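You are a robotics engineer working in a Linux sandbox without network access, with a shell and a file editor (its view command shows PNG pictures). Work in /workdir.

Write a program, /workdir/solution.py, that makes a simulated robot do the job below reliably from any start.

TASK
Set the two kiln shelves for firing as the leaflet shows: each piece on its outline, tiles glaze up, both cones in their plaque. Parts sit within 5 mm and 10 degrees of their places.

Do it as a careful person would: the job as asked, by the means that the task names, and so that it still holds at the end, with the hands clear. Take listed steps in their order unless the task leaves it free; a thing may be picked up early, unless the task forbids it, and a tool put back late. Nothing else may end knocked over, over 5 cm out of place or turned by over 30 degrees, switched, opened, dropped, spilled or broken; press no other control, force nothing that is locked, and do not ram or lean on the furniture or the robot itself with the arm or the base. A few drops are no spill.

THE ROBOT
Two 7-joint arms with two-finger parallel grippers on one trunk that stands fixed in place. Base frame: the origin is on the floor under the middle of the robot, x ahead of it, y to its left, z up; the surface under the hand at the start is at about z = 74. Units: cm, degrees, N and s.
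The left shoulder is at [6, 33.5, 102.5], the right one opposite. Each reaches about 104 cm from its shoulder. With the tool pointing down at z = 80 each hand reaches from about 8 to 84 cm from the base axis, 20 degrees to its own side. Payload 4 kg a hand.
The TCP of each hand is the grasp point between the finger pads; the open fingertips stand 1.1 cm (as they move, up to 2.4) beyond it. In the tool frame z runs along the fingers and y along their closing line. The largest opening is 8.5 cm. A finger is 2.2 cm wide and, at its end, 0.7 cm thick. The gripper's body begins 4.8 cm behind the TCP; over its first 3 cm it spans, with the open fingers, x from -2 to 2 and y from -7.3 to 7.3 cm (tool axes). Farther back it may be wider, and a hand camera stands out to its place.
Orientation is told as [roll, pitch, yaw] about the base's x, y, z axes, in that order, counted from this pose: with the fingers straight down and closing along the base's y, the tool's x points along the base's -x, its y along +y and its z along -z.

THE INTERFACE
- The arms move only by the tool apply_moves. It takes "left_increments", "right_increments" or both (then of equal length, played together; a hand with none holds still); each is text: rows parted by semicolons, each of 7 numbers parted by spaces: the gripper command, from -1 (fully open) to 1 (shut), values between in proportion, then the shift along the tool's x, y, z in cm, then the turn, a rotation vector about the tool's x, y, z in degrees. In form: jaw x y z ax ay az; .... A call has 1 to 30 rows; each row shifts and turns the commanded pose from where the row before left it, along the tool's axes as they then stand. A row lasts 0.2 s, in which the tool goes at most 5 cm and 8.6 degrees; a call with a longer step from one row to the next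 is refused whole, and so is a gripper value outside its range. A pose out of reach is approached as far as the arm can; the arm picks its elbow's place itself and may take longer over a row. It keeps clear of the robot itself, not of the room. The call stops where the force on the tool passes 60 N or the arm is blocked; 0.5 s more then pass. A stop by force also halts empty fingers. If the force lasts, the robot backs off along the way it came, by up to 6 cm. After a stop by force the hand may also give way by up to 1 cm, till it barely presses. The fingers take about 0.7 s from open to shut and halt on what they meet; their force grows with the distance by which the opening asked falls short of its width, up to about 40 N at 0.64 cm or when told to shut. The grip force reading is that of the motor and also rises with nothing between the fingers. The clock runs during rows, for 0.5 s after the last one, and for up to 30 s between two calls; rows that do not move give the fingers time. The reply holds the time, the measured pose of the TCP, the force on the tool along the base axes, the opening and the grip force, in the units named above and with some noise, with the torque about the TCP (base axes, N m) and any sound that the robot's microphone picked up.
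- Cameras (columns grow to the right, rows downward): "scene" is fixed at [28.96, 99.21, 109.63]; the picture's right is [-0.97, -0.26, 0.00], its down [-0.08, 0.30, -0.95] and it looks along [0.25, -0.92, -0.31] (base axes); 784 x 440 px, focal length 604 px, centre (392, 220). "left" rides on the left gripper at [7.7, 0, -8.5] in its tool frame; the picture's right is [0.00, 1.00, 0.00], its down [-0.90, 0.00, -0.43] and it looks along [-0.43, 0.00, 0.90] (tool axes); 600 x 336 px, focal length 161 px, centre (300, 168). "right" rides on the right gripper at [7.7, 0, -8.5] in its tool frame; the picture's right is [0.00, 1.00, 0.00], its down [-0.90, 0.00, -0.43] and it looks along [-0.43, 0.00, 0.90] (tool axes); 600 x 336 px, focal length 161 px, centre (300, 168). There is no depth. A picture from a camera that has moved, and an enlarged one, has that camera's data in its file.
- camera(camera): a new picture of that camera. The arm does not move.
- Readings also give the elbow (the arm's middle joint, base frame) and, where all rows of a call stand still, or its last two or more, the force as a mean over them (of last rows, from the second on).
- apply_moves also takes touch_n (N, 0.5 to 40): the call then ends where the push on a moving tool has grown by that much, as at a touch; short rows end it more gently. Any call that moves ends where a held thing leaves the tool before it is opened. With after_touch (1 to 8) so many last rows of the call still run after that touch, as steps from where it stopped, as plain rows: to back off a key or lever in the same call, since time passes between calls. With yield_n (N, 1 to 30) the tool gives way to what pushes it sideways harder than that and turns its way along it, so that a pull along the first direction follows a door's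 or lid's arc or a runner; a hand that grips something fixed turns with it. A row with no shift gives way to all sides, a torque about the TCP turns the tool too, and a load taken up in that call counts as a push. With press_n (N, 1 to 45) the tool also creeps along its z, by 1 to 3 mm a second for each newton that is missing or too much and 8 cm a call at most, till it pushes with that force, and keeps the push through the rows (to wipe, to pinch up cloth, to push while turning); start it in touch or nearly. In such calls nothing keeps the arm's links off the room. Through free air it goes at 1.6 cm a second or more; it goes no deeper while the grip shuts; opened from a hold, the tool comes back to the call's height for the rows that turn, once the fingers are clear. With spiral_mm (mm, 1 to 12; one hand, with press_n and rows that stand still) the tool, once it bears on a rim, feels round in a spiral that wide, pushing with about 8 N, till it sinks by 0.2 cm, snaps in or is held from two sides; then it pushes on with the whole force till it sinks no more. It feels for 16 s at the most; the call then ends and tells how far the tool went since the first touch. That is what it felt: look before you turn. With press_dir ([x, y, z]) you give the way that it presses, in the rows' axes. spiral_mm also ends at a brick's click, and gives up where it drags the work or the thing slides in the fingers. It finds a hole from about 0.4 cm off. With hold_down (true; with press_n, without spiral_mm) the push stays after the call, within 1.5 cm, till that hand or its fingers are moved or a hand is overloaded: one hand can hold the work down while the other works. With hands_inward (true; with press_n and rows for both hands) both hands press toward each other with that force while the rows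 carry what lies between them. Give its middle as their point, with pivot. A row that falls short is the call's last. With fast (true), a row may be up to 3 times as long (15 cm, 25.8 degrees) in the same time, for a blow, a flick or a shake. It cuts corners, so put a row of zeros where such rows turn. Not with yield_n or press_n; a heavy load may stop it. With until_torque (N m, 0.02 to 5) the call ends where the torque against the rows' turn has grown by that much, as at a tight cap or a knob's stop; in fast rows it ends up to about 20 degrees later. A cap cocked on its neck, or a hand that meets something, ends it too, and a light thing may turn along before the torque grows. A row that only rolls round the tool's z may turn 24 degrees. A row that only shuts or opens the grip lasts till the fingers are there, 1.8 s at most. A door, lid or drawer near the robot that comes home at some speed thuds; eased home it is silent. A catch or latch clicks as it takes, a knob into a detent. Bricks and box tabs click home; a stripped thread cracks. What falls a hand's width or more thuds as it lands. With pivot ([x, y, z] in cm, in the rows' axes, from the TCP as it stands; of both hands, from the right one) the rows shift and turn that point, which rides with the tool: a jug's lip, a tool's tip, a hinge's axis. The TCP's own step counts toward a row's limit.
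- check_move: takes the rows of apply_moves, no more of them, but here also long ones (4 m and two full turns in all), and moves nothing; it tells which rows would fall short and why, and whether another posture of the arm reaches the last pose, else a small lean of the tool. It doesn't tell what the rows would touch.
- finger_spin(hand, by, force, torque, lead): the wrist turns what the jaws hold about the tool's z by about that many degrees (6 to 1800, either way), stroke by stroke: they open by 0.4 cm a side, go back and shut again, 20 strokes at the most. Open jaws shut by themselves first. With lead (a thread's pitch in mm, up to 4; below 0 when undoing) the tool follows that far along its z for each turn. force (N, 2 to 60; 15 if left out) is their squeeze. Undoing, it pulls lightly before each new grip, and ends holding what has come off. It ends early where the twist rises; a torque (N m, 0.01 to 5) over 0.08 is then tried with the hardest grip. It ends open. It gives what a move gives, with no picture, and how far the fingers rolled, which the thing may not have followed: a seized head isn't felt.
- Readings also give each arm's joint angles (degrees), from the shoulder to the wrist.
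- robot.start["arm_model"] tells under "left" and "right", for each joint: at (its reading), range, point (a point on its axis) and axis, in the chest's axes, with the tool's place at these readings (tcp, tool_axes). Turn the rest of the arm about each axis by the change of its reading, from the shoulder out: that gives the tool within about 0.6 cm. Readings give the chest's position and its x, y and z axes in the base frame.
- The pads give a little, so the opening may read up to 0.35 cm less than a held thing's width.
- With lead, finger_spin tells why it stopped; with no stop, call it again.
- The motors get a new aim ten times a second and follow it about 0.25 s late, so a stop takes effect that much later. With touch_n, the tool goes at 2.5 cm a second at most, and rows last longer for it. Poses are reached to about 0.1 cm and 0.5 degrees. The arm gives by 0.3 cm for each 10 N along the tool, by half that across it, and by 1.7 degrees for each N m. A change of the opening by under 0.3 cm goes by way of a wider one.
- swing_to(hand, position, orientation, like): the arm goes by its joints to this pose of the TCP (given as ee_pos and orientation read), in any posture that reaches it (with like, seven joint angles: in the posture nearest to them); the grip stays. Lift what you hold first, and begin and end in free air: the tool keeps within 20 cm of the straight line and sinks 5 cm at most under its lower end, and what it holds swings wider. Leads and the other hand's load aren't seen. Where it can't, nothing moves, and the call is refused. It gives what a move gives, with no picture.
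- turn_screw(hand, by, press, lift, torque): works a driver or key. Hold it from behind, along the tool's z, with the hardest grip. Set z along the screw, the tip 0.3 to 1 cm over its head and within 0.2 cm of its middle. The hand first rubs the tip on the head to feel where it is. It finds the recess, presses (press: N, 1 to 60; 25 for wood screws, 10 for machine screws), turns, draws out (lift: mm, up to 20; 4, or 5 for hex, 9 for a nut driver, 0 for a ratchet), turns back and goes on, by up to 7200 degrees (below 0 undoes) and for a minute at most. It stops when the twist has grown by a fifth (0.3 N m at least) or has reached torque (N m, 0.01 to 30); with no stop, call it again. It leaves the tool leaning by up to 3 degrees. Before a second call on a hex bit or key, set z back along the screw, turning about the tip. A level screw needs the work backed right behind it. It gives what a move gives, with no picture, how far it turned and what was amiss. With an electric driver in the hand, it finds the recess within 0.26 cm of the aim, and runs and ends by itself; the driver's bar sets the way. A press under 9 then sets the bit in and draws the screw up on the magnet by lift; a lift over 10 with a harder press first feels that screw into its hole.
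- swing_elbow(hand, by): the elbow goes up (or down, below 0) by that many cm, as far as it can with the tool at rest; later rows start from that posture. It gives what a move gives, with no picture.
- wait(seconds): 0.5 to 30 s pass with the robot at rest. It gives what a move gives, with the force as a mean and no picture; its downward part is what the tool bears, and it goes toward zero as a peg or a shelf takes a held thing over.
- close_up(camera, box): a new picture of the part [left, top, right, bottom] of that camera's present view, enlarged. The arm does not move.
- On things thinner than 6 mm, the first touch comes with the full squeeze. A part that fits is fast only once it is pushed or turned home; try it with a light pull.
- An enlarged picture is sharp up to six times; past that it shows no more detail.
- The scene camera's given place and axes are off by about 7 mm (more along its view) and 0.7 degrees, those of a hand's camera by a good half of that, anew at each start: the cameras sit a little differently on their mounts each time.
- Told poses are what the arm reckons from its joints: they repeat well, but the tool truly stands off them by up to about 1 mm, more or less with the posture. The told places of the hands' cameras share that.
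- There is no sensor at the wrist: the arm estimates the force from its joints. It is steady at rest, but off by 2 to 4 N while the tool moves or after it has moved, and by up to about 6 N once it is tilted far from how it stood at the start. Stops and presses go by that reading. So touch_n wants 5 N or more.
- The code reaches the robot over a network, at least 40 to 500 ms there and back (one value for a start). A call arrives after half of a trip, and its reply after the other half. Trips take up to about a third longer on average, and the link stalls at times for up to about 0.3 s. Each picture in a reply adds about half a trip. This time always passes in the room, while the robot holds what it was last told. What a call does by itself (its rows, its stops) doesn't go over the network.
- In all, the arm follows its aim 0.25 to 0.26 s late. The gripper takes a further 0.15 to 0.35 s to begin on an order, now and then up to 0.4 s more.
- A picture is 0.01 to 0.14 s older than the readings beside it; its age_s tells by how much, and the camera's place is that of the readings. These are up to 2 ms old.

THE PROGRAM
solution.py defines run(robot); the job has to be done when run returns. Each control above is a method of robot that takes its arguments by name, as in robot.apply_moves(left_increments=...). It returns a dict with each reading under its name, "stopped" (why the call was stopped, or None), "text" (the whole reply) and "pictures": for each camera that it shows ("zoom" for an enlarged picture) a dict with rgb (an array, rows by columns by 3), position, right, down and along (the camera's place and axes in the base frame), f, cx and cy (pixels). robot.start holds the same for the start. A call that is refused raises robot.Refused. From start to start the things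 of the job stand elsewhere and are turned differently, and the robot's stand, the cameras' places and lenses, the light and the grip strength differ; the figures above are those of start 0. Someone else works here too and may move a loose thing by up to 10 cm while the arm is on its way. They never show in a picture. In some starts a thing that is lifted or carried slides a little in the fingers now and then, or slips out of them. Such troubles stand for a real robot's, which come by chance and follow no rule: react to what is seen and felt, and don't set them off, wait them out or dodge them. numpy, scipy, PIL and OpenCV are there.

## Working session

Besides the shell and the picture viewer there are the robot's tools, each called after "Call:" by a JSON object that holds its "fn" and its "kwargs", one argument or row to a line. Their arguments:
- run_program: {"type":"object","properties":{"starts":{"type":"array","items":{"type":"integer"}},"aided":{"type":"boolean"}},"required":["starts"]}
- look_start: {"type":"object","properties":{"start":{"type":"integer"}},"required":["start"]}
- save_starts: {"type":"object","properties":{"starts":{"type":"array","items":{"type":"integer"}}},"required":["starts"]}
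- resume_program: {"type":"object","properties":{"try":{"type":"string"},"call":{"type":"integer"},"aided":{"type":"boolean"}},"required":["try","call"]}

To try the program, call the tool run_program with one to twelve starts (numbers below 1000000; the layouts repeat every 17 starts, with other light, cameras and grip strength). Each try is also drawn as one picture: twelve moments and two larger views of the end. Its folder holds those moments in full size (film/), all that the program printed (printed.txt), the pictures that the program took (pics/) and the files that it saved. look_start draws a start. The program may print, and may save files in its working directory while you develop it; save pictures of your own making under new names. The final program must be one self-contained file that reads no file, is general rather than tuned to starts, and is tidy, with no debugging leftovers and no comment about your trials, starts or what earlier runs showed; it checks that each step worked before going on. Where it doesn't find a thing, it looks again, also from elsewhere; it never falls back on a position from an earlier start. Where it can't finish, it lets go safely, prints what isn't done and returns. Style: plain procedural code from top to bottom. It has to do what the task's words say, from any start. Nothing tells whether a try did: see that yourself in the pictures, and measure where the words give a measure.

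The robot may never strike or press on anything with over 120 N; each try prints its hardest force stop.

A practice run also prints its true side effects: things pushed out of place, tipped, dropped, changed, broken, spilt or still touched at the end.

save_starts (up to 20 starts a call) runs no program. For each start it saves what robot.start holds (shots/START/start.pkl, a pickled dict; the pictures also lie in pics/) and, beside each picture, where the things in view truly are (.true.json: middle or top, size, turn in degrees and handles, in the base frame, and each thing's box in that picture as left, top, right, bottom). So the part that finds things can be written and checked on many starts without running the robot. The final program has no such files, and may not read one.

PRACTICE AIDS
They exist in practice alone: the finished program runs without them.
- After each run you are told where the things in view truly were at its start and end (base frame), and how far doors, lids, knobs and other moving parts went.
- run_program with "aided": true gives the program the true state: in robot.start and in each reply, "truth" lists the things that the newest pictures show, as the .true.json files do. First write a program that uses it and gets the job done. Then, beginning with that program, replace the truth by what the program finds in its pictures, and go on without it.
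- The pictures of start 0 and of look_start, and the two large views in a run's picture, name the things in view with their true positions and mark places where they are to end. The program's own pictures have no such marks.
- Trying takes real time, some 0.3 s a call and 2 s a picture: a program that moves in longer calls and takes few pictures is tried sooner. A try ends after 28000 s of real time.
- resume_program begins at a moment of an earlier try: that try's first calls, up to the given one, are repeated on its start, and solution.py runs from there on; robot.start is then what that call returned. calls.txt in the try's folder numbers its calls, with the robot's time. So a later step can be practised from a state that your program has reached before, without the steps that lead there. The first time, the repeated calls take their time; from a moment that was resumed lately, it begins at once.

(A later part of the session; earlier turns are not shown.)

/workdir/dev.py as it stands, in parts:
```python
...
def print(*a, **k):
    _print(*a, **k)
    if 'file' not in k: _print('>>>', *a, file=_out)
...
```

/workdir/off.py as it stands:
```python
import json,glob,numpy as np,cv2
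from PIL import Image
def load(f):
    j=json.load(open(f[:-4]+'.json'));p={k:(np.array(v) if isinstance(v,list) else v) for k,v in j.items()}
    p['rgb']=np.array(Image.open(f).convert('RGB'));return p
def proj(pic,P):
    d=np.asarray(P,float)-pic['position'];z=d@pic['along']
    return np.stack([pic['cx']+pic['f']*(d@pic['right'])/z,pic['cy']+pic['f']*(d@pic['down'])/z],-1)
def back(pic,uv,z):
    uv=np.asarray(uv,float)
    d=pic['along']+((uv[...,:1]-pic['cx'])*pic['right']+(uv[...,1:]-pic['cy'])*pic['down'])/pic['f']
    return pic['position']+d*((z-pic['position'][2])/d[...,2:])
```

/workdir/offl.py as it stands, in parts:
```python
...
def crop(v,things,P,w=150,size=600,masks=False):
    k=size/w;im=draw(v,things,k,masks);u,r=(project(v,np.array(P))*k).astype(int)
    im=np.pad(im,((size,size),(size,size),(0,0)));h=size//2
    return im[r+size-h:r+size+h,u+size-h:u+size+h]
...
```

```bash
cd /workdir && cp solution.py final_042.py && find runs/042_start76 -maxdepth 1 && find runs/042_start76/film -maxdepth 1 | head -20; tail -3 runs/042_start76/calls.txt | cut -c1-200; find . -maxdepth 1 -name "*.py" | tr '\n' ' '
```

```text
runs/042_start76
runs/042_start76/film
runs/042_start76/calls.txt
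runs/042_start76/solution.py
runs/042_start76/printed.txt
runs/042_start76/pics
runs/042_start76/film.png
runs/042_start76/film
runs/042_start76/film/02_59s.png
runs/042_start76/film/11_718s.png
runs/042_start76/film/05_170s.png
runs/042_start76/film/03_99s.png
runs/042_start76/film/04_128s.png
runs/042_start76/film/08_337s.png
runs/042_start76/film/07_272s.png
runs/042_start76/film/01_28s.png
runs/042_start76/film/00_0s.png
runs/042_start76/film/09_472s.png
runs/042_start76/film/10_595s.png
runs/042_start76/film/06_214s.png
453 714.4 s camera
454 714.6 s close_up
455 718.1 s apply_moves
./geo2.py ./geo.py ./t7.py ./lint.py ./x3.py ./t20.py ./kin0.py ./t1.py ./geo3.py ./offl.py ./solution.py ./t15.py ./col.py ./x6.py ./t5.py ./e1.py ./t4.py ./t14.py ./off.py ./t13.py ./final_042.py ./x1.py ./t3.py ./t21.py ./t10.py ./t16.py ./lib0.py ./x5.py ./t2.py ./dev.py ./t11.py ./mont.py ./t8.py ./x2.py ./t19.py ./p2_see.py ./t9.py ./lib1.py ./t18.py ./t6.py ./p1_geom.py ./ed.py ./t12.py ./t17.py 
```

View /workdir/runs/042_start76/film.png

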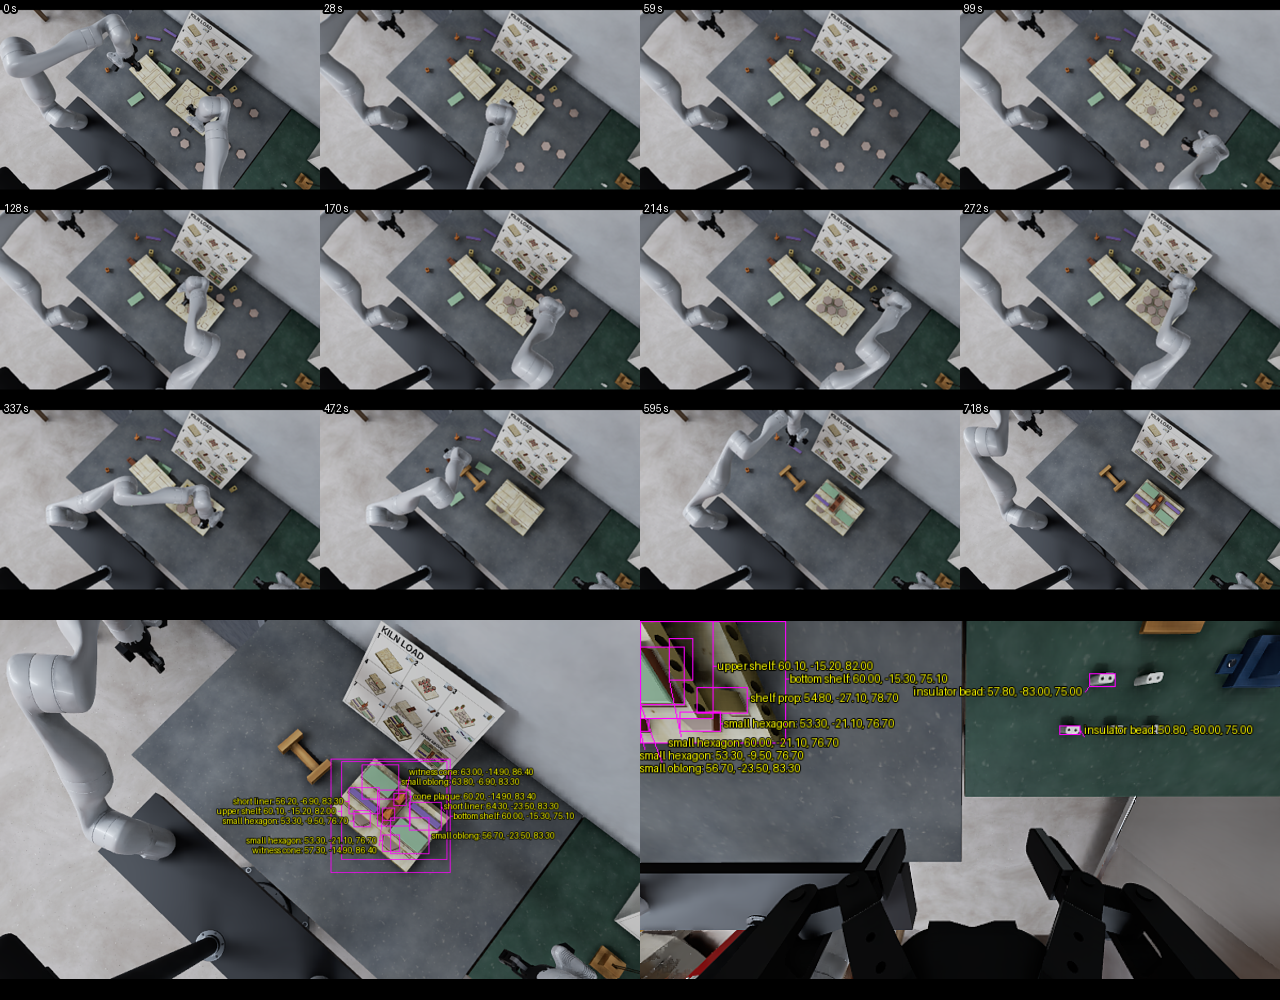

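```bash
cd /workdir && cat > chk.py <<'E'
import sys, numpy as np
from itertools import product
HEX=[(0,3.342),(0,-3.342),*product((5.786,-5.786),[0]),*product((5.786,-5.786),(6.684,-6.684))]
S={'h':('B',HEX,60,76.7),'p':('B',list(product((11.77,-11.77),(5.586,-5.586))),90,78.7),'U':('B',[(0,0)],180,82.0),
   'l':('U',[(8.278,4.19),(-8.278,-4.19)],180,83.3),'o':('U',[(8.278,-3.591),(-8.278,3.591)],180,83.3),'c':('U',[(0,2.8),(0,-2.8)],180,86.4),'q':('U',[(0,0)],180,83.4)}
for line in open(sys.argv[1]):
    k,rest=line.split(':'); items=[(w.split()[0],*map(float,w.split()[1:])) for w in rest.split(';')]
    ref={i[0]:i for i in items}; worst={};wa=0;wb=0
    for n,x,y,z,a in items:
        if n=='B': continue
        base,spots,per,zz=S[n]
        def err(b):
            _,bx,by,_,ba=ref[b];c,s=np.cos(np.radians(ba)),np.sin(np.radians(ba))
            return min(np.hypot(bx+c*u-s*v-x,by+s*u+c*v-y) for u,v in spots),abs((a-ba+per/2)%per-per/2)
        e,t=err(base);wb=max(wb,err('B')[0])
        worst[n]=max(worst.get(n,0),round(e,2));wa=max(wa,t)
        if abs(z-zz)>.11: print('  z off',n,z)
    cones=[i[4] for i in items if i[0]=='c']
    print(k,' '.join(f'{n}={v:.2f}' for n,v in worst.items()),'| angle',wa,'| vs bottom %.2f'%wb,'| cones',cones)
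E
cat > r042.txt <<'E'
75: B 46.4 -23.7 75.1 -8; U 46.6 -23.6 82 -7; h 46 -27 76.7 -7; h 53 -17.9 76.7 -8; h 52.1 -24.4 76.7 53; h 39.8 -29.5 76.7 53; h 51.3 -31.2 76.7 112; h 41.7 -16.2 76.7 -68; h 40.7 -22.8 76.7 113; p 57.4 -30.8 78.7 -98; p 34 -27.5 78.7 -98; o 54.4 -28.2 83.3 -7; l 55.3 -20.5 83.3 -8; c 46.9 -20.8 86.4 -8; o 38.6 -18.9 83.3 -8; l 37.7 -26.8 83.3 -7
76: B 60 -15.3 75.1 -90; U 60.1 -15.2 82 -90; h 60 -21.1 76.7 91; h 53.3 -21.1 76.7 150; h 53.3 -9.5 76.7 -150; p 54.4 -3.4 78.7 -90; p 54.8 -27.1 78.7 -179; o 56.7 -23.5 83.3 -90; l 64.3 -23.5 83.3 -90; c 57.3 -14.9 86.4 -89; o 63.8 -6.9 83.3 90; l 56.2 -6.9 83.3 -90; c 63 -14.9 86.4 -90; q 60.2 -14.9 83.4 -90
77: B 56.7 -8.7 75.1 -89; U 56.8 -8.7 82 -89; h 56.9 -14.5 76.7 91; h 50.1 -3.1 76.7 91; h 50.1 -14.6 76.7 -149; p 51.4 -20.5 78.7 -179; p 62.5 -20.3 78.7 92; p 51.1 3.1 78.7 91; o 60.3 -0.3 83.3 91; l 52.5 -0.4 83.3 -89; c 59.3 -8.7 86.4 91; o 53.4 -16.9 83.3 91; l 60.9 -17 83.3 91; c 53.7 -8.9 86.4 91; q 56.5 -8.8 83.4 -89
78: B 48 -12.4 75.1 172; U 48 -12.6 82 -8; h 52.8 -19.8 76.7 -8; h 41.2 -18.3 76.7 -68; h 47.4 -15.8 76.7 -8; h 42.3 -11.6 76.7 112; h 54.6 -6.7 76.7 112; h 53.7 -13.3 76.7 -128; h 43.2 -5 76.7 -8; p 59 -19.7 78.7 -8; p 35.6 -16.4 78.7 -9; o 40.4 -7.7 83.3 172; l 56.8 -9.4 83.3 -8; c 47.9 -15.5 86.4 -8; o 55.7 -17.3 83.3 172; l 39.3 -15.7 83.3 172
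79: B 58.3 -15 75.1 -90; U 58.4 -15 82 -91; h 51.6 -9.2 76.7 -30; h 51.7 -20.8 76.7 30; h 58.3 -20.8 76.7 150; h 65.1 -9.2 76.7 -90; h 65 -20.7 76.7 -30; p 52.8 -26.9 78.7 180; p 64 -26.8 78.7 89; p 52.8 -3.2 78.7 90; o 54.7 -23.3 83.3 89; l 54.2 -6.7 83.3 -90; c 55.3 -15 86.4 -90; o 62.2 -6.9 83.3 -91; l 62.5 -23.4 83.3 -90; c 60.9 -15 86.4 -90
80: B 50.6 -25.4 75.1 30; U 50.6 -25.5 82 -150; h 52.2 -28.4 76.7 29; h 48.9 -34 76.7 89; h 58.9 -28.3 76.7 -150; h 55.6 -22.6 76.7 -91; h 42.3 -22.4 76.7 -31; h 52.3 -16.7 76.7 90; p 43.1 -36.1 78.7 -150; p 63.7 -24.4 78.7 30; o 41.5 -26.5 83.3 -151; l 55.9 -17.8 83.3 29; c 49.5 -23.2 86.4 29; o 59.5 -24.6 83.3 -150; l 45.4 -33.3 83.3 30; c 52.2 -28.1 86.4 29
81: B 58.3 -5 75.1 -90; U 58.3 -5.1 82 -89; h 51.7 -10.8 76.7 -30; h 51.6 0.8 76.7 -30; h 65.1 0.7 76.7 -90; p 52.8 -16.7 78.7 90; p 52.8 6.8 78.7 180; o 54.8 -13.6 83.3 -90; l 62.6 -13.5 83.3 90; c 61 -5.2 86.4 -92; o 61.8 3.2 83.3 -89; l 54.3 3.1 83.3 91; c 55.4 -5.1 86.4 -90; q 58.2 -5.2 83.4 90
82: B 57.3 -16.6 75.1 -91; U 57.4 -16.7 82 -91; h 57.4 -10.7 76.7 29; h 50.4 -22.3 76.7 89; h 57.2 -22.4 76.7 -31; h 50.7 -10.7 76.7 -152; h 54 -16.5 76.7 -31; p 51.4 -28.4 78.7 -1; p 52 -4.7 78.7 -1; p 62.7 -28.6 78.7 -1; o 61.2 -8.5 83.3 -91; l 61.5 -25.1 83.3 -92; c 60.1 -16.7 86.4 89; o 53.6 -25.1 83.3 89; l 53.3 -8.3 83.3 89; c 54.5 -16.6 86.4 88
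83: B 58.3 -25 75.1 -90; U 58.4 -25.1 82 -91; h 51.6 -19.1 76.7 -90; h 51.6 -30.8 76.7 90; h 65 -30.7 76.7 -30; p 63.9 -13.2 78.7 -180; p 52.7 -13.1 78.7 180; p 52.7 -36.8 78.7 -91; p 64 -36.7 78.7 -90; o 62.1 -16.9 83.3 90; l 54.4 -16.6 83.3 90; c 55.7 -25 86.4 -91; o 54.9 -33.1 83.3 89; l 62.7 -33.4 83.3 89; c 61.3 -25.1 86.4 -91; q 58.5 -25 83.4 -90
84: B 46.7 -20.9 75.1 131; U 46.9 -21 82 -49; h 44.2 -23.1 76.7 -49; h 37.9 -20.9 76.7 -49; h 45.5 -29.7 76.7 11; h 48.1 -12.2 76.7 11; h 55.6 -21 76.7 71; p 58.8 -26.2 78.7 -49; p 50.3 -33.6 78.7 -49; p 34.8 -15.6 78.7 131; o 49.7 -29.6 83.3 -49; l 38.2 -17.4 83.3 131; c 48.9 -19.1 86.4 -48; o 44.1 -12.4 83.3 -49; l 55.4 -24.6 83.3 -49; c 44.6 -22.8 86.4 -50
85: B 58 -14.6 75.1 -89; U 58.1 -14.6 82 -89; h 51.4 -20.5 76.7 151; h 64.7 -8.7 76.7 -89; h 58.2 -20.4 76.7 -89; h 51.3 -8.9 76.7 151; h 64.8 -20.4 76.7 91; p 52.3 -2.9 78.7 91; p 52.5 -26.4 78.7 -179; p 63.8 -26.4 78.7 -178; o 54.6 -22.9 83.3 -89; l 62.3 -22.8 83.3 -90; c 55.2 -14.4 86.4 -89; o 61.5 -6.3 83.3 -90; l 53.8 -6.2 83.3 91; c 60.7 -14.3 86.4 -90
86: B 53.7 -11 75.1 54; U 53.7 -11 82 -126; h 56.5 -13 76.7 -126; h 44.9 -11.7 76.7 -7; h 51.8 -2.4 76.7 -126; h 55.8 -19.7 76.7 -126; h 62.5 -10.4 76.7 54; p 42.3 -17.2 78.7 -36; p 51.4 -23.9 78.7 144; p 56.1 1.7 78.7 54; o 61.5 -6.3 83.3 -126; l 52.1 -20.2 83.3 -126; c 56 -12.4 86.4 54; o 45.8 -15.6 83.3 54; l 55.2 -1.9 83.3 -126; c 51.5 -9.2 86.4 54
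E
python3 chk.py r042.txt
python3 - <<'E'
from PIL import Image, ImageDraw
import glob
W=Image.new('RGB',(4*400,3*300))
for i,s in enumerate(range(75,87)):
    f=sorted(glob.glob(f'runs/042_start{s}/film/11_*'))[0]
    im=Image.open(f).convert('RGB'); w,h=im.size
    c=im.crop((int(w*.42),int(h*.3),int(w*.42)+int(h*.55*4/3),int(h*.85))).resize((400,300),Image.LANCZOS)
    ImageDraw.Draw(c).text((4,4),str(s),fill='yellow'); W.paste(c,(i%4*400,i//4*300))
W.save('my/ends042.png'); print(w,h)
E
```

```text
75 U=0.22 h=0.13 p=0.14 o=0.26 l=0.18 c=0.05 | angle 1.0 | vs bottom 0.37 | cones [-8.0]
76 U=0.14 h=0.02 p=0.39 o=0.19 l=0.29 c=0.32 q=0.32 | angle 1.0 | vs bottom 0.45 | cones [-89.0, -90.0]
77 U=0.10 h=0.20 p=0.23 o=0.15 l=0.25 c=0.34 q=0.32 | angle 1.0 | vs bottom 0.25 | cones [91.0, 91.0]
78 U=0.20 h=0.16 p=0.18 o=0.22 l=0.20 c=0.32 | angle 1.0 | vs bottom 0.44 | cones [-8.0]
79 U=0.10 h=0.12 p=0.16 o=0.13 l=0.16 c=0.30 | angle 1.0 | vs bottom 0.36 | cones [-90.0, -90.0]
80 U=0.10 h=0.13 p=0.12 o=0.14 l=0.24 c=0.32 | angle 1.0 | vs bottom 0.37 | cones [29.0, 29.0]
81 U=0.10 h=0.14 p=0.11 o=0.17 l=0.33 c=0.18 q=0.14 | angle 3.0 | vs bottom 0.33 | cones [-92.0, -90.0]
82 U=0.14 h=0.12 p=0.17 o=0.20 l=0.07 c=0.11 | angle 1.0 | vs bottom 0.29 | cones [89.0, 88.0]
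83 U=0.14 h=0.12 p=0.13 o=0.32 l=0.26 c=0.11 q=0.14 | angle 1.0 | vs bottom 0.31 | cones [-91.0, -91.0]
84 U=0.22 h=0.16 p=0.18 o=0.08 l=0.15 c=0.19 | angle 1.0 | vs bottom 0.30 | cones [-48.0, -50.0]
85 U=0.10 h=0.13 p=0.14 o=0.07 l=0.20 c=0.32 | angle 1.0 | vs bottom 0.27 | cones [-89.0, -90.0]
86 U=0.00 h=0.15 p=0.14 o=0.13 l=0.13 c=0.25 | angle 1.0 | vs bottom 0.25 | cones [54.0, 54.0]
640 400
```

View /workdir/my/ends042.png

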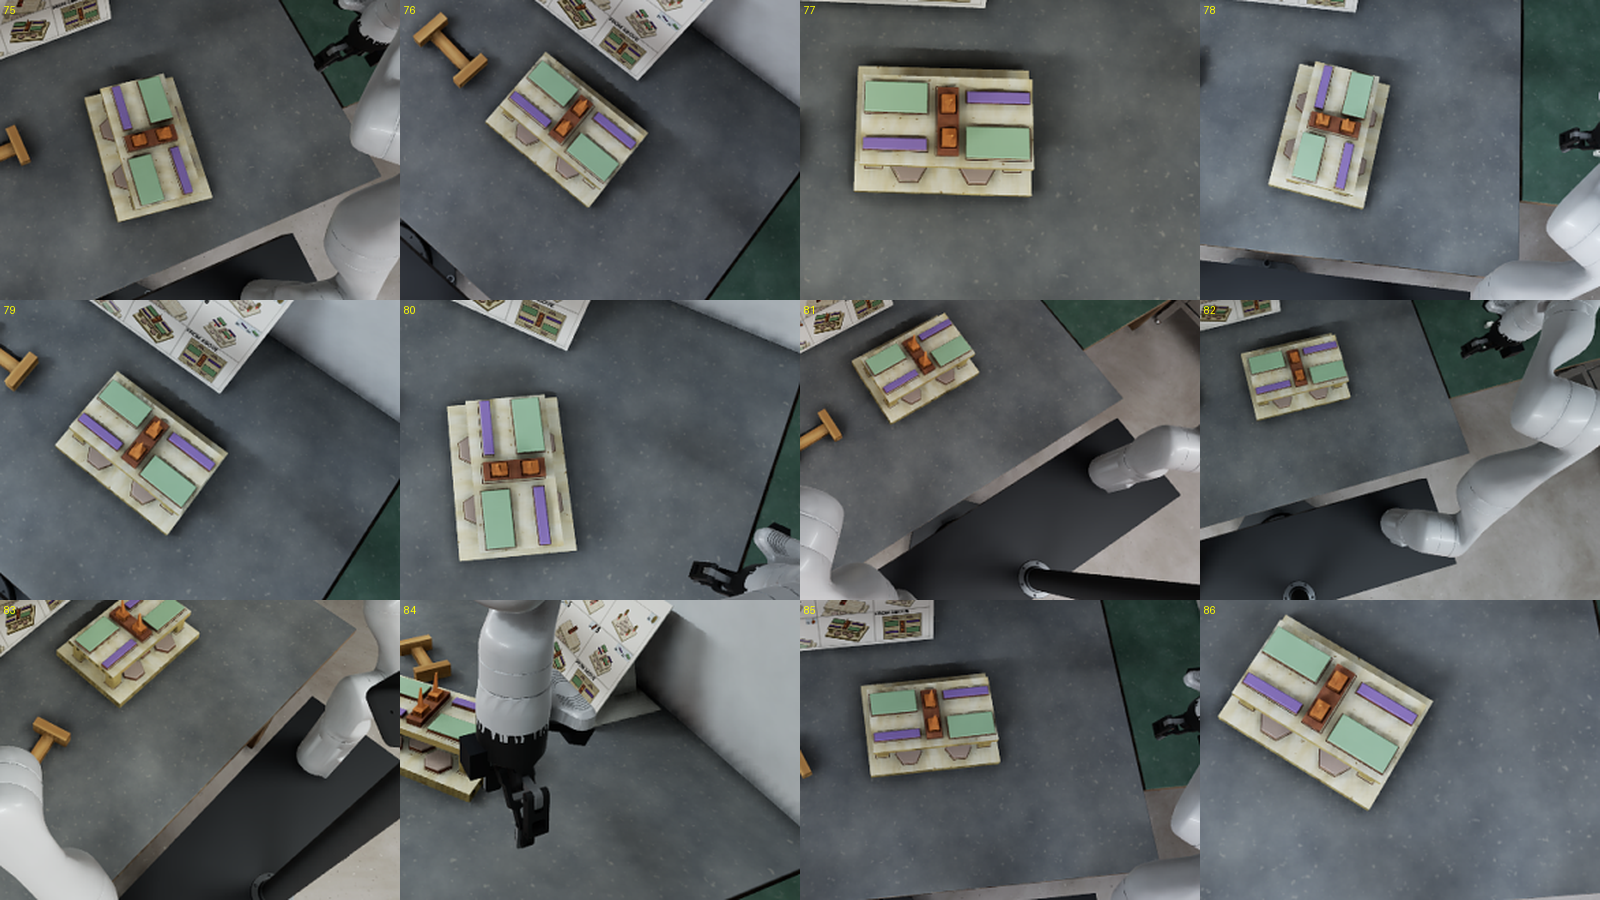

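```bash
cd /workdir && grep -n "check_move" runs/042_start76/calls.txt; awk '$1>=215 && $1<=300' runs/042_start76/calls.txt | cut -c1-40 | paste - - - - | column -t -s$'\t'; find runs/042_start76/pics -name "*.png" | sed 's/.*\///' | sort | tr '\n' ' ' | cut -c1-3000; cat offl.py
```

```text
284:284 438.2 s check_move
000_left.png 000_right.png 000_scene.png 007_left.png 009_left.png 011_left.png 014_left.png 018_right.png 020_right.png 022_right.png 025_right.png 029_zoom.png 031_zoom.png 034_zoom.png 036_zoom.png 040_zoom.png 043_zoom.png 045_zoom.png 048_zoom.png 051_right.png 052_zoom.png 057_zoom.png 058_right.png 064_right.png 065_zoom.png 068_right.png 069_zoom.png 074_zoom.png 075_right.png 081_right.png 082_zoom.png 085_right.png 086_zoom.png 091_zoom.png 092_right.png 097_right.png 098_zoom.png 101_right.png 102_zoom.png 110_right.png 113_right.png 114_zoom.png 116_right.png 117_zoom.png 119_right.png 120_zoom.png 123_right.png 124_zoom.png 129_zoom.png 130_right.png 135_right.png 136_zoom.png 139_right.png 140_zoom.png 144_zoom.png 145_right.png 151_right.png 152_zoom.png 154_right.png 155_zoom.png 160_zoom.png 161_right.png 166_right.png 167_zoom.png 170_right.png 171_zoom.png 175_zoom.png 176_right.png 182_right.png 183_zoom.png 185_right.png 186_zoom.png 191_zoom.png 192_right.png 197_right.png 198_zoom.png 201_right.png 202_zoom.png 207_zoom.png 208_right.png 213_right.png 214_zoom.png 219_left.png 220_zoom.png 224_zoom.png 225_left.png 228_zoom.png 229_left.png 234_left.png 235_zoom.png 237_left.png 238_zoom.png 243_zoom.png 244_left.png 246_zoom.png 247_left.png 252_left.png 253_zoom.png 258_right.png 259_zoom.png 264_zoom.png 265_right.png 270_right.png 271_zoom.png 274_right.png 275_zoom.png 278_right.png 279_zoom.png 282_right.png 283_zoom.png 285_right.png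 286_zoom.png 288_right.png 289_zoom.png 293_zoom.png 294_right.png 300_right.png 301_zoom.png 303_right.png 304_zoom.png 306_right.png 307_zoom.png 309_right.png 310_zoom.png 315_left.png 316_right.png 317_left.png 318_right.png 324_left.png 325_right.png 328_left.png 329_right.png 331_left.png 332_right.png 337_left.png 338_right.png 341_left.png 342_zoom.png 347_zoom.png 348_left.png 353_left.png 354_zoom.png 356_left.png 357_zoom.png 362_zoom.png 363_left.png 365_zoom.png 366_left.png 371_left.png 372_zoom.png 375_right.png 376_zoom.png 381_zoom.png 382_right.png 387_right.png 388_zoom.png 391_left.png 392_zoom.png 396_zoom.png 397_left.png 403_left.png 404_zoom.png 406_left.png 407_zoom.png 414_left.png 416_left.png 417_zoom.png 419_left.png 420_zoom.png 422_left.png 423_zoom.png 426_left.png 427_zoom.png 431_zoom.png 436_left.png 437_zoom.png 440_right.png 441_zoom.png 446_zoom.png 447_right.png 452_right.png 453_zoom.png 458_left.png 459_zoom.png 463_zoom.png 469_left.png 470_zoom.png 472_left.png 473_zoom.png 478_zoom.png 483_left.png 484_zoom.png 488_right.png 489_zoom.png 491_right.png 492_zoom.png 494_right.png 495_zoom.png 497_right.png 498_zoom.png 500_right.png 501_zoom.png 
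import re,glob,json,pickle,sys,time
exec(''.join(open(f).read() for f in sorted(glob.glob('/workdir/src/p*.py'))))
from off import load
from PIL import Image
np.set_printoptions(suppress=True,linewidth=200)
def fview(f,hand=None,gap=8.5,pic=None):
    p=pic or load(f);hand=hand or ('left' if 'left' in f else 'right')
    T=np.eye(4);T[:3]=np.c_[Rotation.from_matrix(np.c_[p['right'],p['down'],p['along']]).as_matrix(),p['position']]
    for h,a in ARMS.items(): a['at']=T@inv(CAMERA) if h==hand else pose(0,SIDE[h]*200,200);a['gap']=gap
    v=make_view(hand,p);v['rgb']=p['rgb'];return v
COL={'hexagon':(255,120,200),'prop':(255,255,0),'cone':(255,128,0),'plaque':(160,40,20),'liner':(140,60,255),'oblong':(0,220,0)}
def draw(v,things=None,scale=1.5,masks=False):
    im=(v['rgb'] if 'rgb' in v else v['image'].astype(np.uint8)).copy()
    if masks:
        im//=3
        im[v['colours']['table']]=(40,40,90);im[v['colours']['pale']]=(200,200,200)
        for k,c in COL.items(): im[v['colours'][k]]=c
    im=cv2.resize(im,None,fx=scale,fy=scale,interpolation=cv2.INTER_NEAREST if masks else cv2.INTER_CUBIC)
    for t in (THINGS if things is None else things):
        f=FORMS[t['kind']];T=t['T']
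        P=carry(T,f['points']) if len(f['points']) else carry(T,dots(ring(f['solids'][0]['corners'][:4]),0.5)[0])
        if len(f['points']): P=P[~hidden(eye(v)[:3,3],P,placed(T,f['solids']),-0.02)]
        P=P[in_sight(v,P)]
        for p in project(v,P): cv2.circle(im,tuple((((p+.5)*scale-.5)*16).astype(int)),10,(0,255,255) if t.get('lost') else (255,0,0),-1,cv2.LINE_AA,4)
    return im
def sheet(ims,cols=2,out='my/m.png'):
    ims=list(ims)+[np.zeros_like(ims[0])]*(-len(ims)%cols)
    Image.fromarray(np.vstack([np.hstack(ims[i:i+cols]) for i in range(0,len(ims),cols)])).save(out)
def show():
    for t in THINGS: print(t['kind'],t['T'][:3,3].round(1),round(bearing(t['T'][:,0])),'LOST' if t.get('lost') else '',end='; ')
    print()
def state(d,n):
    s=pickle.load(open(f'{d}/st{n:03d}.pkl','rb'));THINGS.clear();TABLE.update(s['TABLE'])
    for h in SIDE: ARMS[h].update(s['ARMS'][h])
    for t in s['THINGS']: remember(t.pop('kind'),t.pop('T'),**t)
    num=lambda q:int(re.findall(r'\d+',q.split('/')[-1])[0]);sts=sorted(map(num,glob.glob(f'{d}/st*.pkl')))
    f=sorted([q for q in glob.glob(f'{d}/pics/*.png') if '/000_' not in q],key=num)[sts.index(n)-len(sts)];p=load(f);v=make_view(s['hand'],p);v['rgb']=p['rgb'];return v
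def crop(v,things,P,w=150,size=600,masks=False):
    k=size/w;im=draw(v,things,k,masks);u,r=(project(v,np.array(P))*k).astype(int)
    im=np.pad(im,((size,size),(size,size),(0,0)));h=size//2
    return im[r+size-h:r+size+h,u+size-h:u+size+h]
def load_pose(arm,kind):
    c=arm['load'][0]['corners'];f=FORMS[kind]['solids'][0]['corners'];k=min(len(c),len(f));c=c[:k];f=f[:k]
    R=Rotation.align_vectors(c-c.mean(0),f-f.mean(0))[0].as_matrix();Gi=np.eye(4);Gi[:3,:3]=R;Gi[:3,3]=c.mean(0)-R@f.mean(0)
    return arm['at']@Gi
def dots8(segments,spacing):
    P=[a+(b-a)*(k+1)/9 for a,b in segments for k in range(8)];W=[(b-a)/norm(b-a) for a,b in segments for k in range(8)]
    return np.array(P).reshape(-1,3),np.array(W).reshape(-1,3)
def pfit(items,fn,p0,sp,reaches=(.25,.2,.12,.1,.08),ps=(.2,.2,.03,3)):
    """items: (view,T,screens); every view gets its own small offset"""
    global dots
    old=dots;dots=dots8
    p0=np.array(p0,float);n=len(p0);x=np.zeros(n+4*len(items))
    P=lambda y,i:items[i][1]@pose(*y[n+4*i:n+4*i+4])
    for reach in reaches:
        f=fn(*(p0+x[:n]));found=[find_edges(it[0],f,P(x,i),reach,it[2]) for i,it in enumerate(items)]
        w=np.concatenate([e['weight'] for e in found if e])
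        def res(y):
            f=fn(*(p0+y[:n]));return np.concatenate([misses([{**e,'points':f['points'][e['seen']]}],P(y,i)) for i,e in enumerate(found) if e])
        x=solve(res,w,x,list(sp)+list(ps)*len(items),reach/2)
    r=res(x);print(fn.__name__,(p0+x[:n]).round(3),'med',np.median(abs(r[w>.5])).round(3),'\n',x[n:].reshape(-1,4).round(2).tolist())
    dots=old
def topview(extra=(),title='',k=4):
    im=np.full((100*k,130*k,3),255,np.uint8);px=lambda c:np.int32(np.c_[(65-c[:,1])*k,(100-c[:,0])*k])
    for t in THINGS:
        for s in t['solids']: cv2.polylines(im,[cv2.convexHull(px(s['corners']))],True,{**COL,'prop':(160,160,0)}.get(t['kind'],(0,0,0)),1,cv2.LINE_AA)
    for s in extra: cv2.polylines(im,[cv2.convexHull(px(s['corners']))],True,(0,0,255),1,cv2.LINE_AA)
    for h in SIDE: cv2.circle(im,tuple(px(shoulder(h)[None])[0]),5,(0,0,0))
    cv2.putText(im,title,(10,25),0,.8,(0,0,0));im[-1]=0;im[:,-1]=0;return imbash: column: command not found
```

```bash
cd /workdir && python3 - <<'E'
from PIL import Image, ImageDraw
d='runs/042_start76/pics/'
N=['259_zoom','264_zoom','271_zoom','275_zoom','279_zoom','283_zoom','286_zoom','289_zoom','293_zoom','301_zoom','304_zoom','307_zoom']
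W=Image.new('RGB',(3*600,4*336))
for i,n in enumerate(N):
    im=Image.open(d+n+'.png').convert('RGB').resize((600,336));ImageDraw.Draw(im).text((4,4),n,fill='red');W.paste(im,(i%3*600,i//3*336))
W.save('my/m.png')
E
```

```text
(no output)
```

View /workdir/my/m.png

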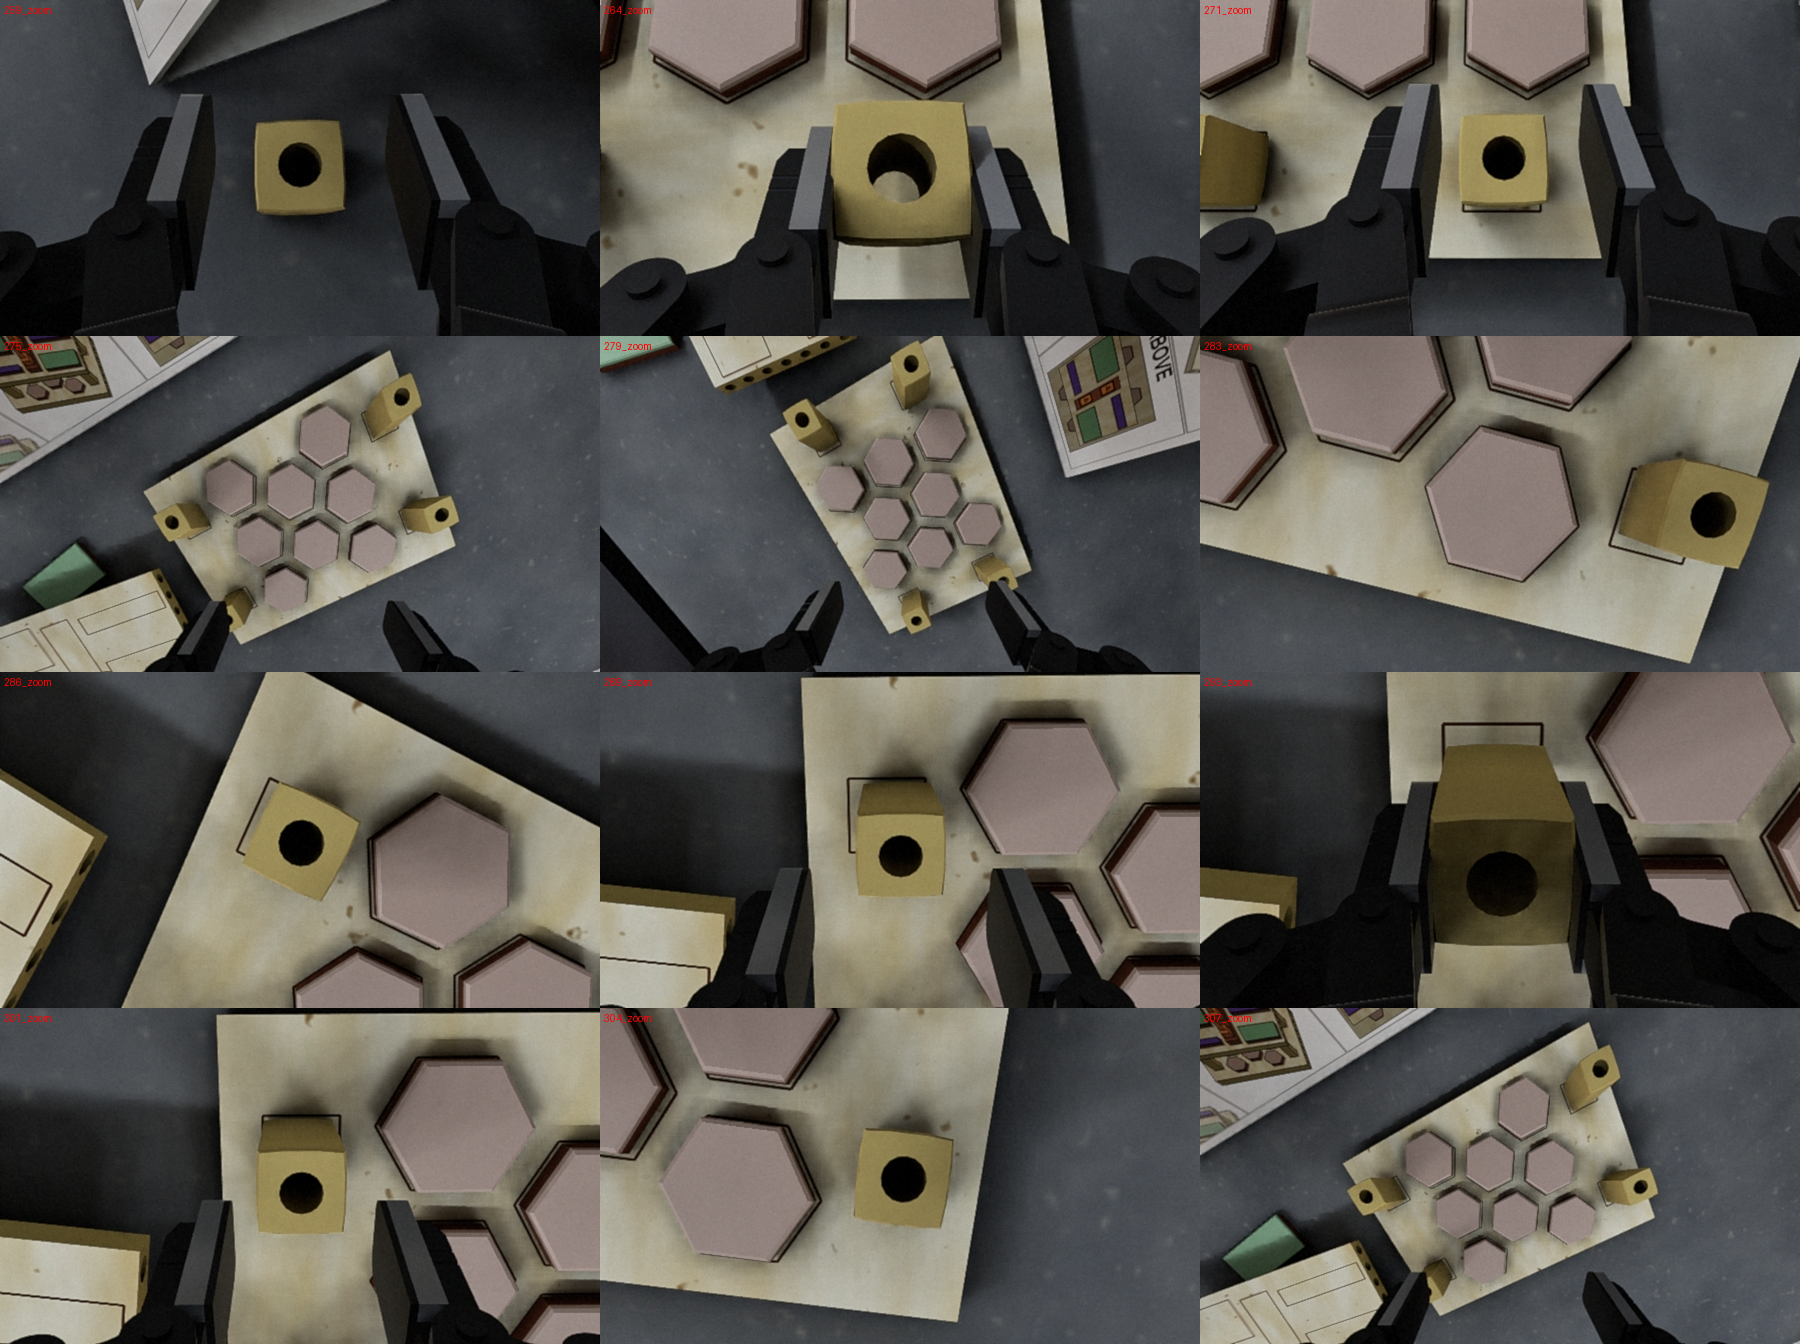

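```bash
cd /workdir && python3 - <<'E'
from PIL import Image, ImageDraw
d='runs/042_start76/pics/'
N=['198_zoom','202_zoom','207_zoom','214_zoom','220_zoom','224_zoom','228_zoom','235_zoom','238_zoom','243_zoom','246_zoom','253_zoom']
W=Image.new('RGB',(3*600,4*336))
for i,n in enumerate(N):
    im=Image.open(d+n+'.png').convert('RGB').resize((600,336));ImageDraw.Draw(im).text((4,4),n,fill='red');W.paste(im,(i%3*600,i//3*336))
W.save('my/m.png')
E
cat dev.py; grep -h "seat prop\|'seat', 'prop'" runs/039_start*/log.txt | head -60
```

```text
# ================= development wrapper
import pickle, time, traceback, copy
_out = open('log.txt', 'w')
def _p(*a):
    print(*a, file=_out); _out.flush()
class _Log:
    def append(self, x): _p('   ', *x)
LOG = _Log()
_N = [0]
_CAP = 900
_INJECT = 0
import os
_RNG = np.random.default_rng(int(os.getcwd().split('start')[-1]) if 'start' in os.getcwd() else 0)
def _inject(kw):
    for h in SIDE:
        rows = kw.get(h + '_increments', '').split(';')
        if ARMS[h]['load'] and len(rows) > 9 and 'touch_n' not in kw and ARMS[h]['aim'][2, 3] < 82 and _RNG.random() < _INJECT:
            k = _RNG.integers(2, min(10, len(rows) - 6)); jaw = max(-1, 1 - 2 * (ARMS[h]['gap'] + 1.0) / FULL_GAP)
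            for i in range(k, k + 4): rows[i] = ' '.join(['%.3f' % jaw] + rows[i].split()[1:])
            kw[h + '_increments'] = ';'.join(rows); _p('INJECTED DROP at row', k, 'of', len(rows))
class _Robot:
    def __init__(s, r): s.r = r; s.start = r.start; s.Refused = r.Refused
    def __getattr__(s, k):
        def f(**kw):
            _N[0] += 1
            if _N[0] > _CAP: raise SystemExit('call cap')
            if k in ('camera', 'close_up'):
                pickle.dump(dict(ARMS={h: {q: v for q, v in a.items() if q != 'first view'} for h, a in ARMS.items()}, TABLE=TABLE, hand=kw['camera'],
                                 THINGS=[{q: v for q, v in t.items() if q not in ('solids', 'bulk')} for t in THINGS]), open('st%03d.pkl' % _N[0], 'wb'))
            if k == 'apply_moves': _inject(kw)
            r = getattr(s.r, k)(**kw)
            extra = [l for l in r['text'].split('\n') if not l.startswith(('left_', 'right_', 'chest', 'clock')) and 'allow' not in l] if k not in ('camera', 'close_up') else ''
            hs = [h for h in SIDE if h + '_increments' in kw and k == 'apply_moves']
            _p(_N[0], k, kw.get('camera', ''), r.get('clock', ''), *['%s n%d %s %s gap %.2f F%s j%s' % (h, kw[h + '_increments'].count(';') + 1, r[h + '_ee_pos'], r[h + '_orientation'], r[h + '_finger_gap'], r[h + '_contact_force'], [round(q) for q in r[h + '_joint angles']]) for h in hs], r['stopped'] or '', extra or '')
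            if r.get('truth'): pickle.dump(r['truth'], open('tr%03d.pkl' % _N[0], 'wb'))
            return r
        return f
_print = print
def print(*a, **k):
    _print(*a, **k)
    if 'file' not in k: _print('>>>', *a, file=_out)
def _show():
    _p('THINGS', '; '.join('%s %s %d%s%s' % (t['kind'], t['T'][:3, 3].round(1), bearing(t['T'][:, 0]), ' LOST' * bool(t['lost']) + (' ASTRAY %d' % tilt_of(t['T'])) * bool(t['astray']), '' if t['seat'] is None else ' s%d' % t['seat']) for t in THINGS))
def _trace(name, after=None):
    g = globals()[name]
    def f(*a, **k):
        t = time.process_time(); r = g(*a, **k)
        if after: after(r, a, time.process_time() - t)
        return r
    globals()[name] = f
_trace('best_plan', lambda r, a, t: _p('  plan %.2fs' % t, a[0][0]['kind'], len(a[0]), r and (r['hand'], r['piece']['T'][:3, 3].round(1).tolist(), tool_numbers(r['grip']['G']).round(1).tolist(), r['opening'], r['goal'][:3, 3].round(1).tolist(), round(r['cost'], 1), [b['kind'] for b in r['blockers']])))
_trace('survey', lambda r, a, t: (_show(), _p('mounts', [untwist(m['mount']).round(2) for m in ARMS.values()], TABLE)))
_trace('plan_shelf', lambda r, a, t: _p('  shelf plan %.2fs' % t, r and (r['name'], round(r['cost'], 1), [(r[h]['side'], r[h]['gap'], tool_numbers(r[h]['G']).round(1).tolist(), [b['kind'] for b in r[h]['blockers']]) for h in SIDE])))
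_trace('plan_tow', lambda r, a, t: _p('  rake plan %.2fs' % t, r and (r['hand'], tool_numbers(r['start']).round(1).tolist(), r['pull'].round(1).tolist(), round(r['gap'], 1), r['shut'], round(r['cost'], 1), [b['kind'] for b in r['blockers']])))
_trace('plan_handover', lambda r, a, t: r and _p('  handover plan %.2fs' % t, r['hand'], tool_numbers(r['grip']['G']).round(1).tolist(), tool_numbers(r['taken']['G']).round(1).tolist(), round(r['cost'], 1), [b['kind'] for b in r['blockers']]))
_trace('load_shelf', lambda r, a, t: _show())
_run = run
def run(robot):
    t = time.time()
    try: _run(_Robot(robot))
    finally:
        _show(); _p('real', time.time() - t, 'cpu', time.process_time())
def _resume(robot, folder, n):
    s = pickle.load(open(f'/workdir/runs/{folder}/st{n:03d}.pkl', 'rb')); TABLE.update(s['TABLE'])
    for h in SIDE:
        ARMS[h].update(s['ARMS'][h]); ARMS[h]['first view'] = {'hand': h, 'f': s.get('f', {}).get(h, 161), 'centre': np.array([299.5, 167.5]), 'image': np.zeros((336, 600, 3))}
    for t in s['THINGS']: remember(t.pop('kind'), t.pop('T'), **t)
    seat prop 0 [0.06 0.2 ]
    seat prop 1 [0.08 1.26]
    seat prop 2 [0.03 0.4 ]
    seat prop 3 [0.11 0.19]
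    seat prop 0 [0.11 1.26]
    seat prop 1 [0.13 0.02]
    seat prop 2 [0.1 0.9]
    seat prop 3 [0.04 0.64]
    seat prop 0 [0.09 0.11]
    seat prop 1 [0.02 0.49]
    seat prop 2 [0.02 0.45]
    seat prop 3 [0.05 0.71]
    seat prop 0 [0.05 0.44]
    seat prop 1 [0.08 0.31]
    seat prop 2 [0.14 0.17]
    seat prop 3 [0.08 0.57]
    seat prop 0 [0.04 0.42]
    seat prop 1 [0.01 0.86]
    seat prop 2 [0.09 0.56]
    seat prop 3 [0.17 0.78]
    seat prop 0 [0.07 0.22]
    seat prop 1 [0.12 0.43]
    seat prop 2 [0.1  0.49]
    seat prop 3 [0.01 2.29]
    seat prop 0 [0.2  0.62]
    seat prop 1 [0.09 0.24]
    seat prop 2 [0.04 0.12]
    seat prop 3 [0.07 2.99]
    seat prop 0 [0.09 0.74]
    seat prop 1 [0.12 0.14]
    seat prop 2 [0.08 0.47]
    seat prop 3 [0.09 0.36]
    seat prop 0 [0.08 0.05]
    seat prop 1 [0.01 0.5 ]
    seat prop 2 [0.08 0.19]
    seat prop 3 [0.06 0.77]
    seat prop 0 [0.09 0.  ]
    seat prop 1 [0.05 0.34]
    seat prop 2 [0.08 0.14]
    seat prop 3 [0.15 0.34]
    seat prop 0 [0.09 0.1 ]
    seat prop 1 [0.09 0.73]
    seat prop 2 [0.18 0.79]
    seat prop 3 [0.04 1.26]
    seat prop 0 [0.05 0.32]
    seat prop 1 [0.1  0.24]
    seat prop 2 [0.06 0.84]
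    seat prop 3 [0.01 1.87]
```

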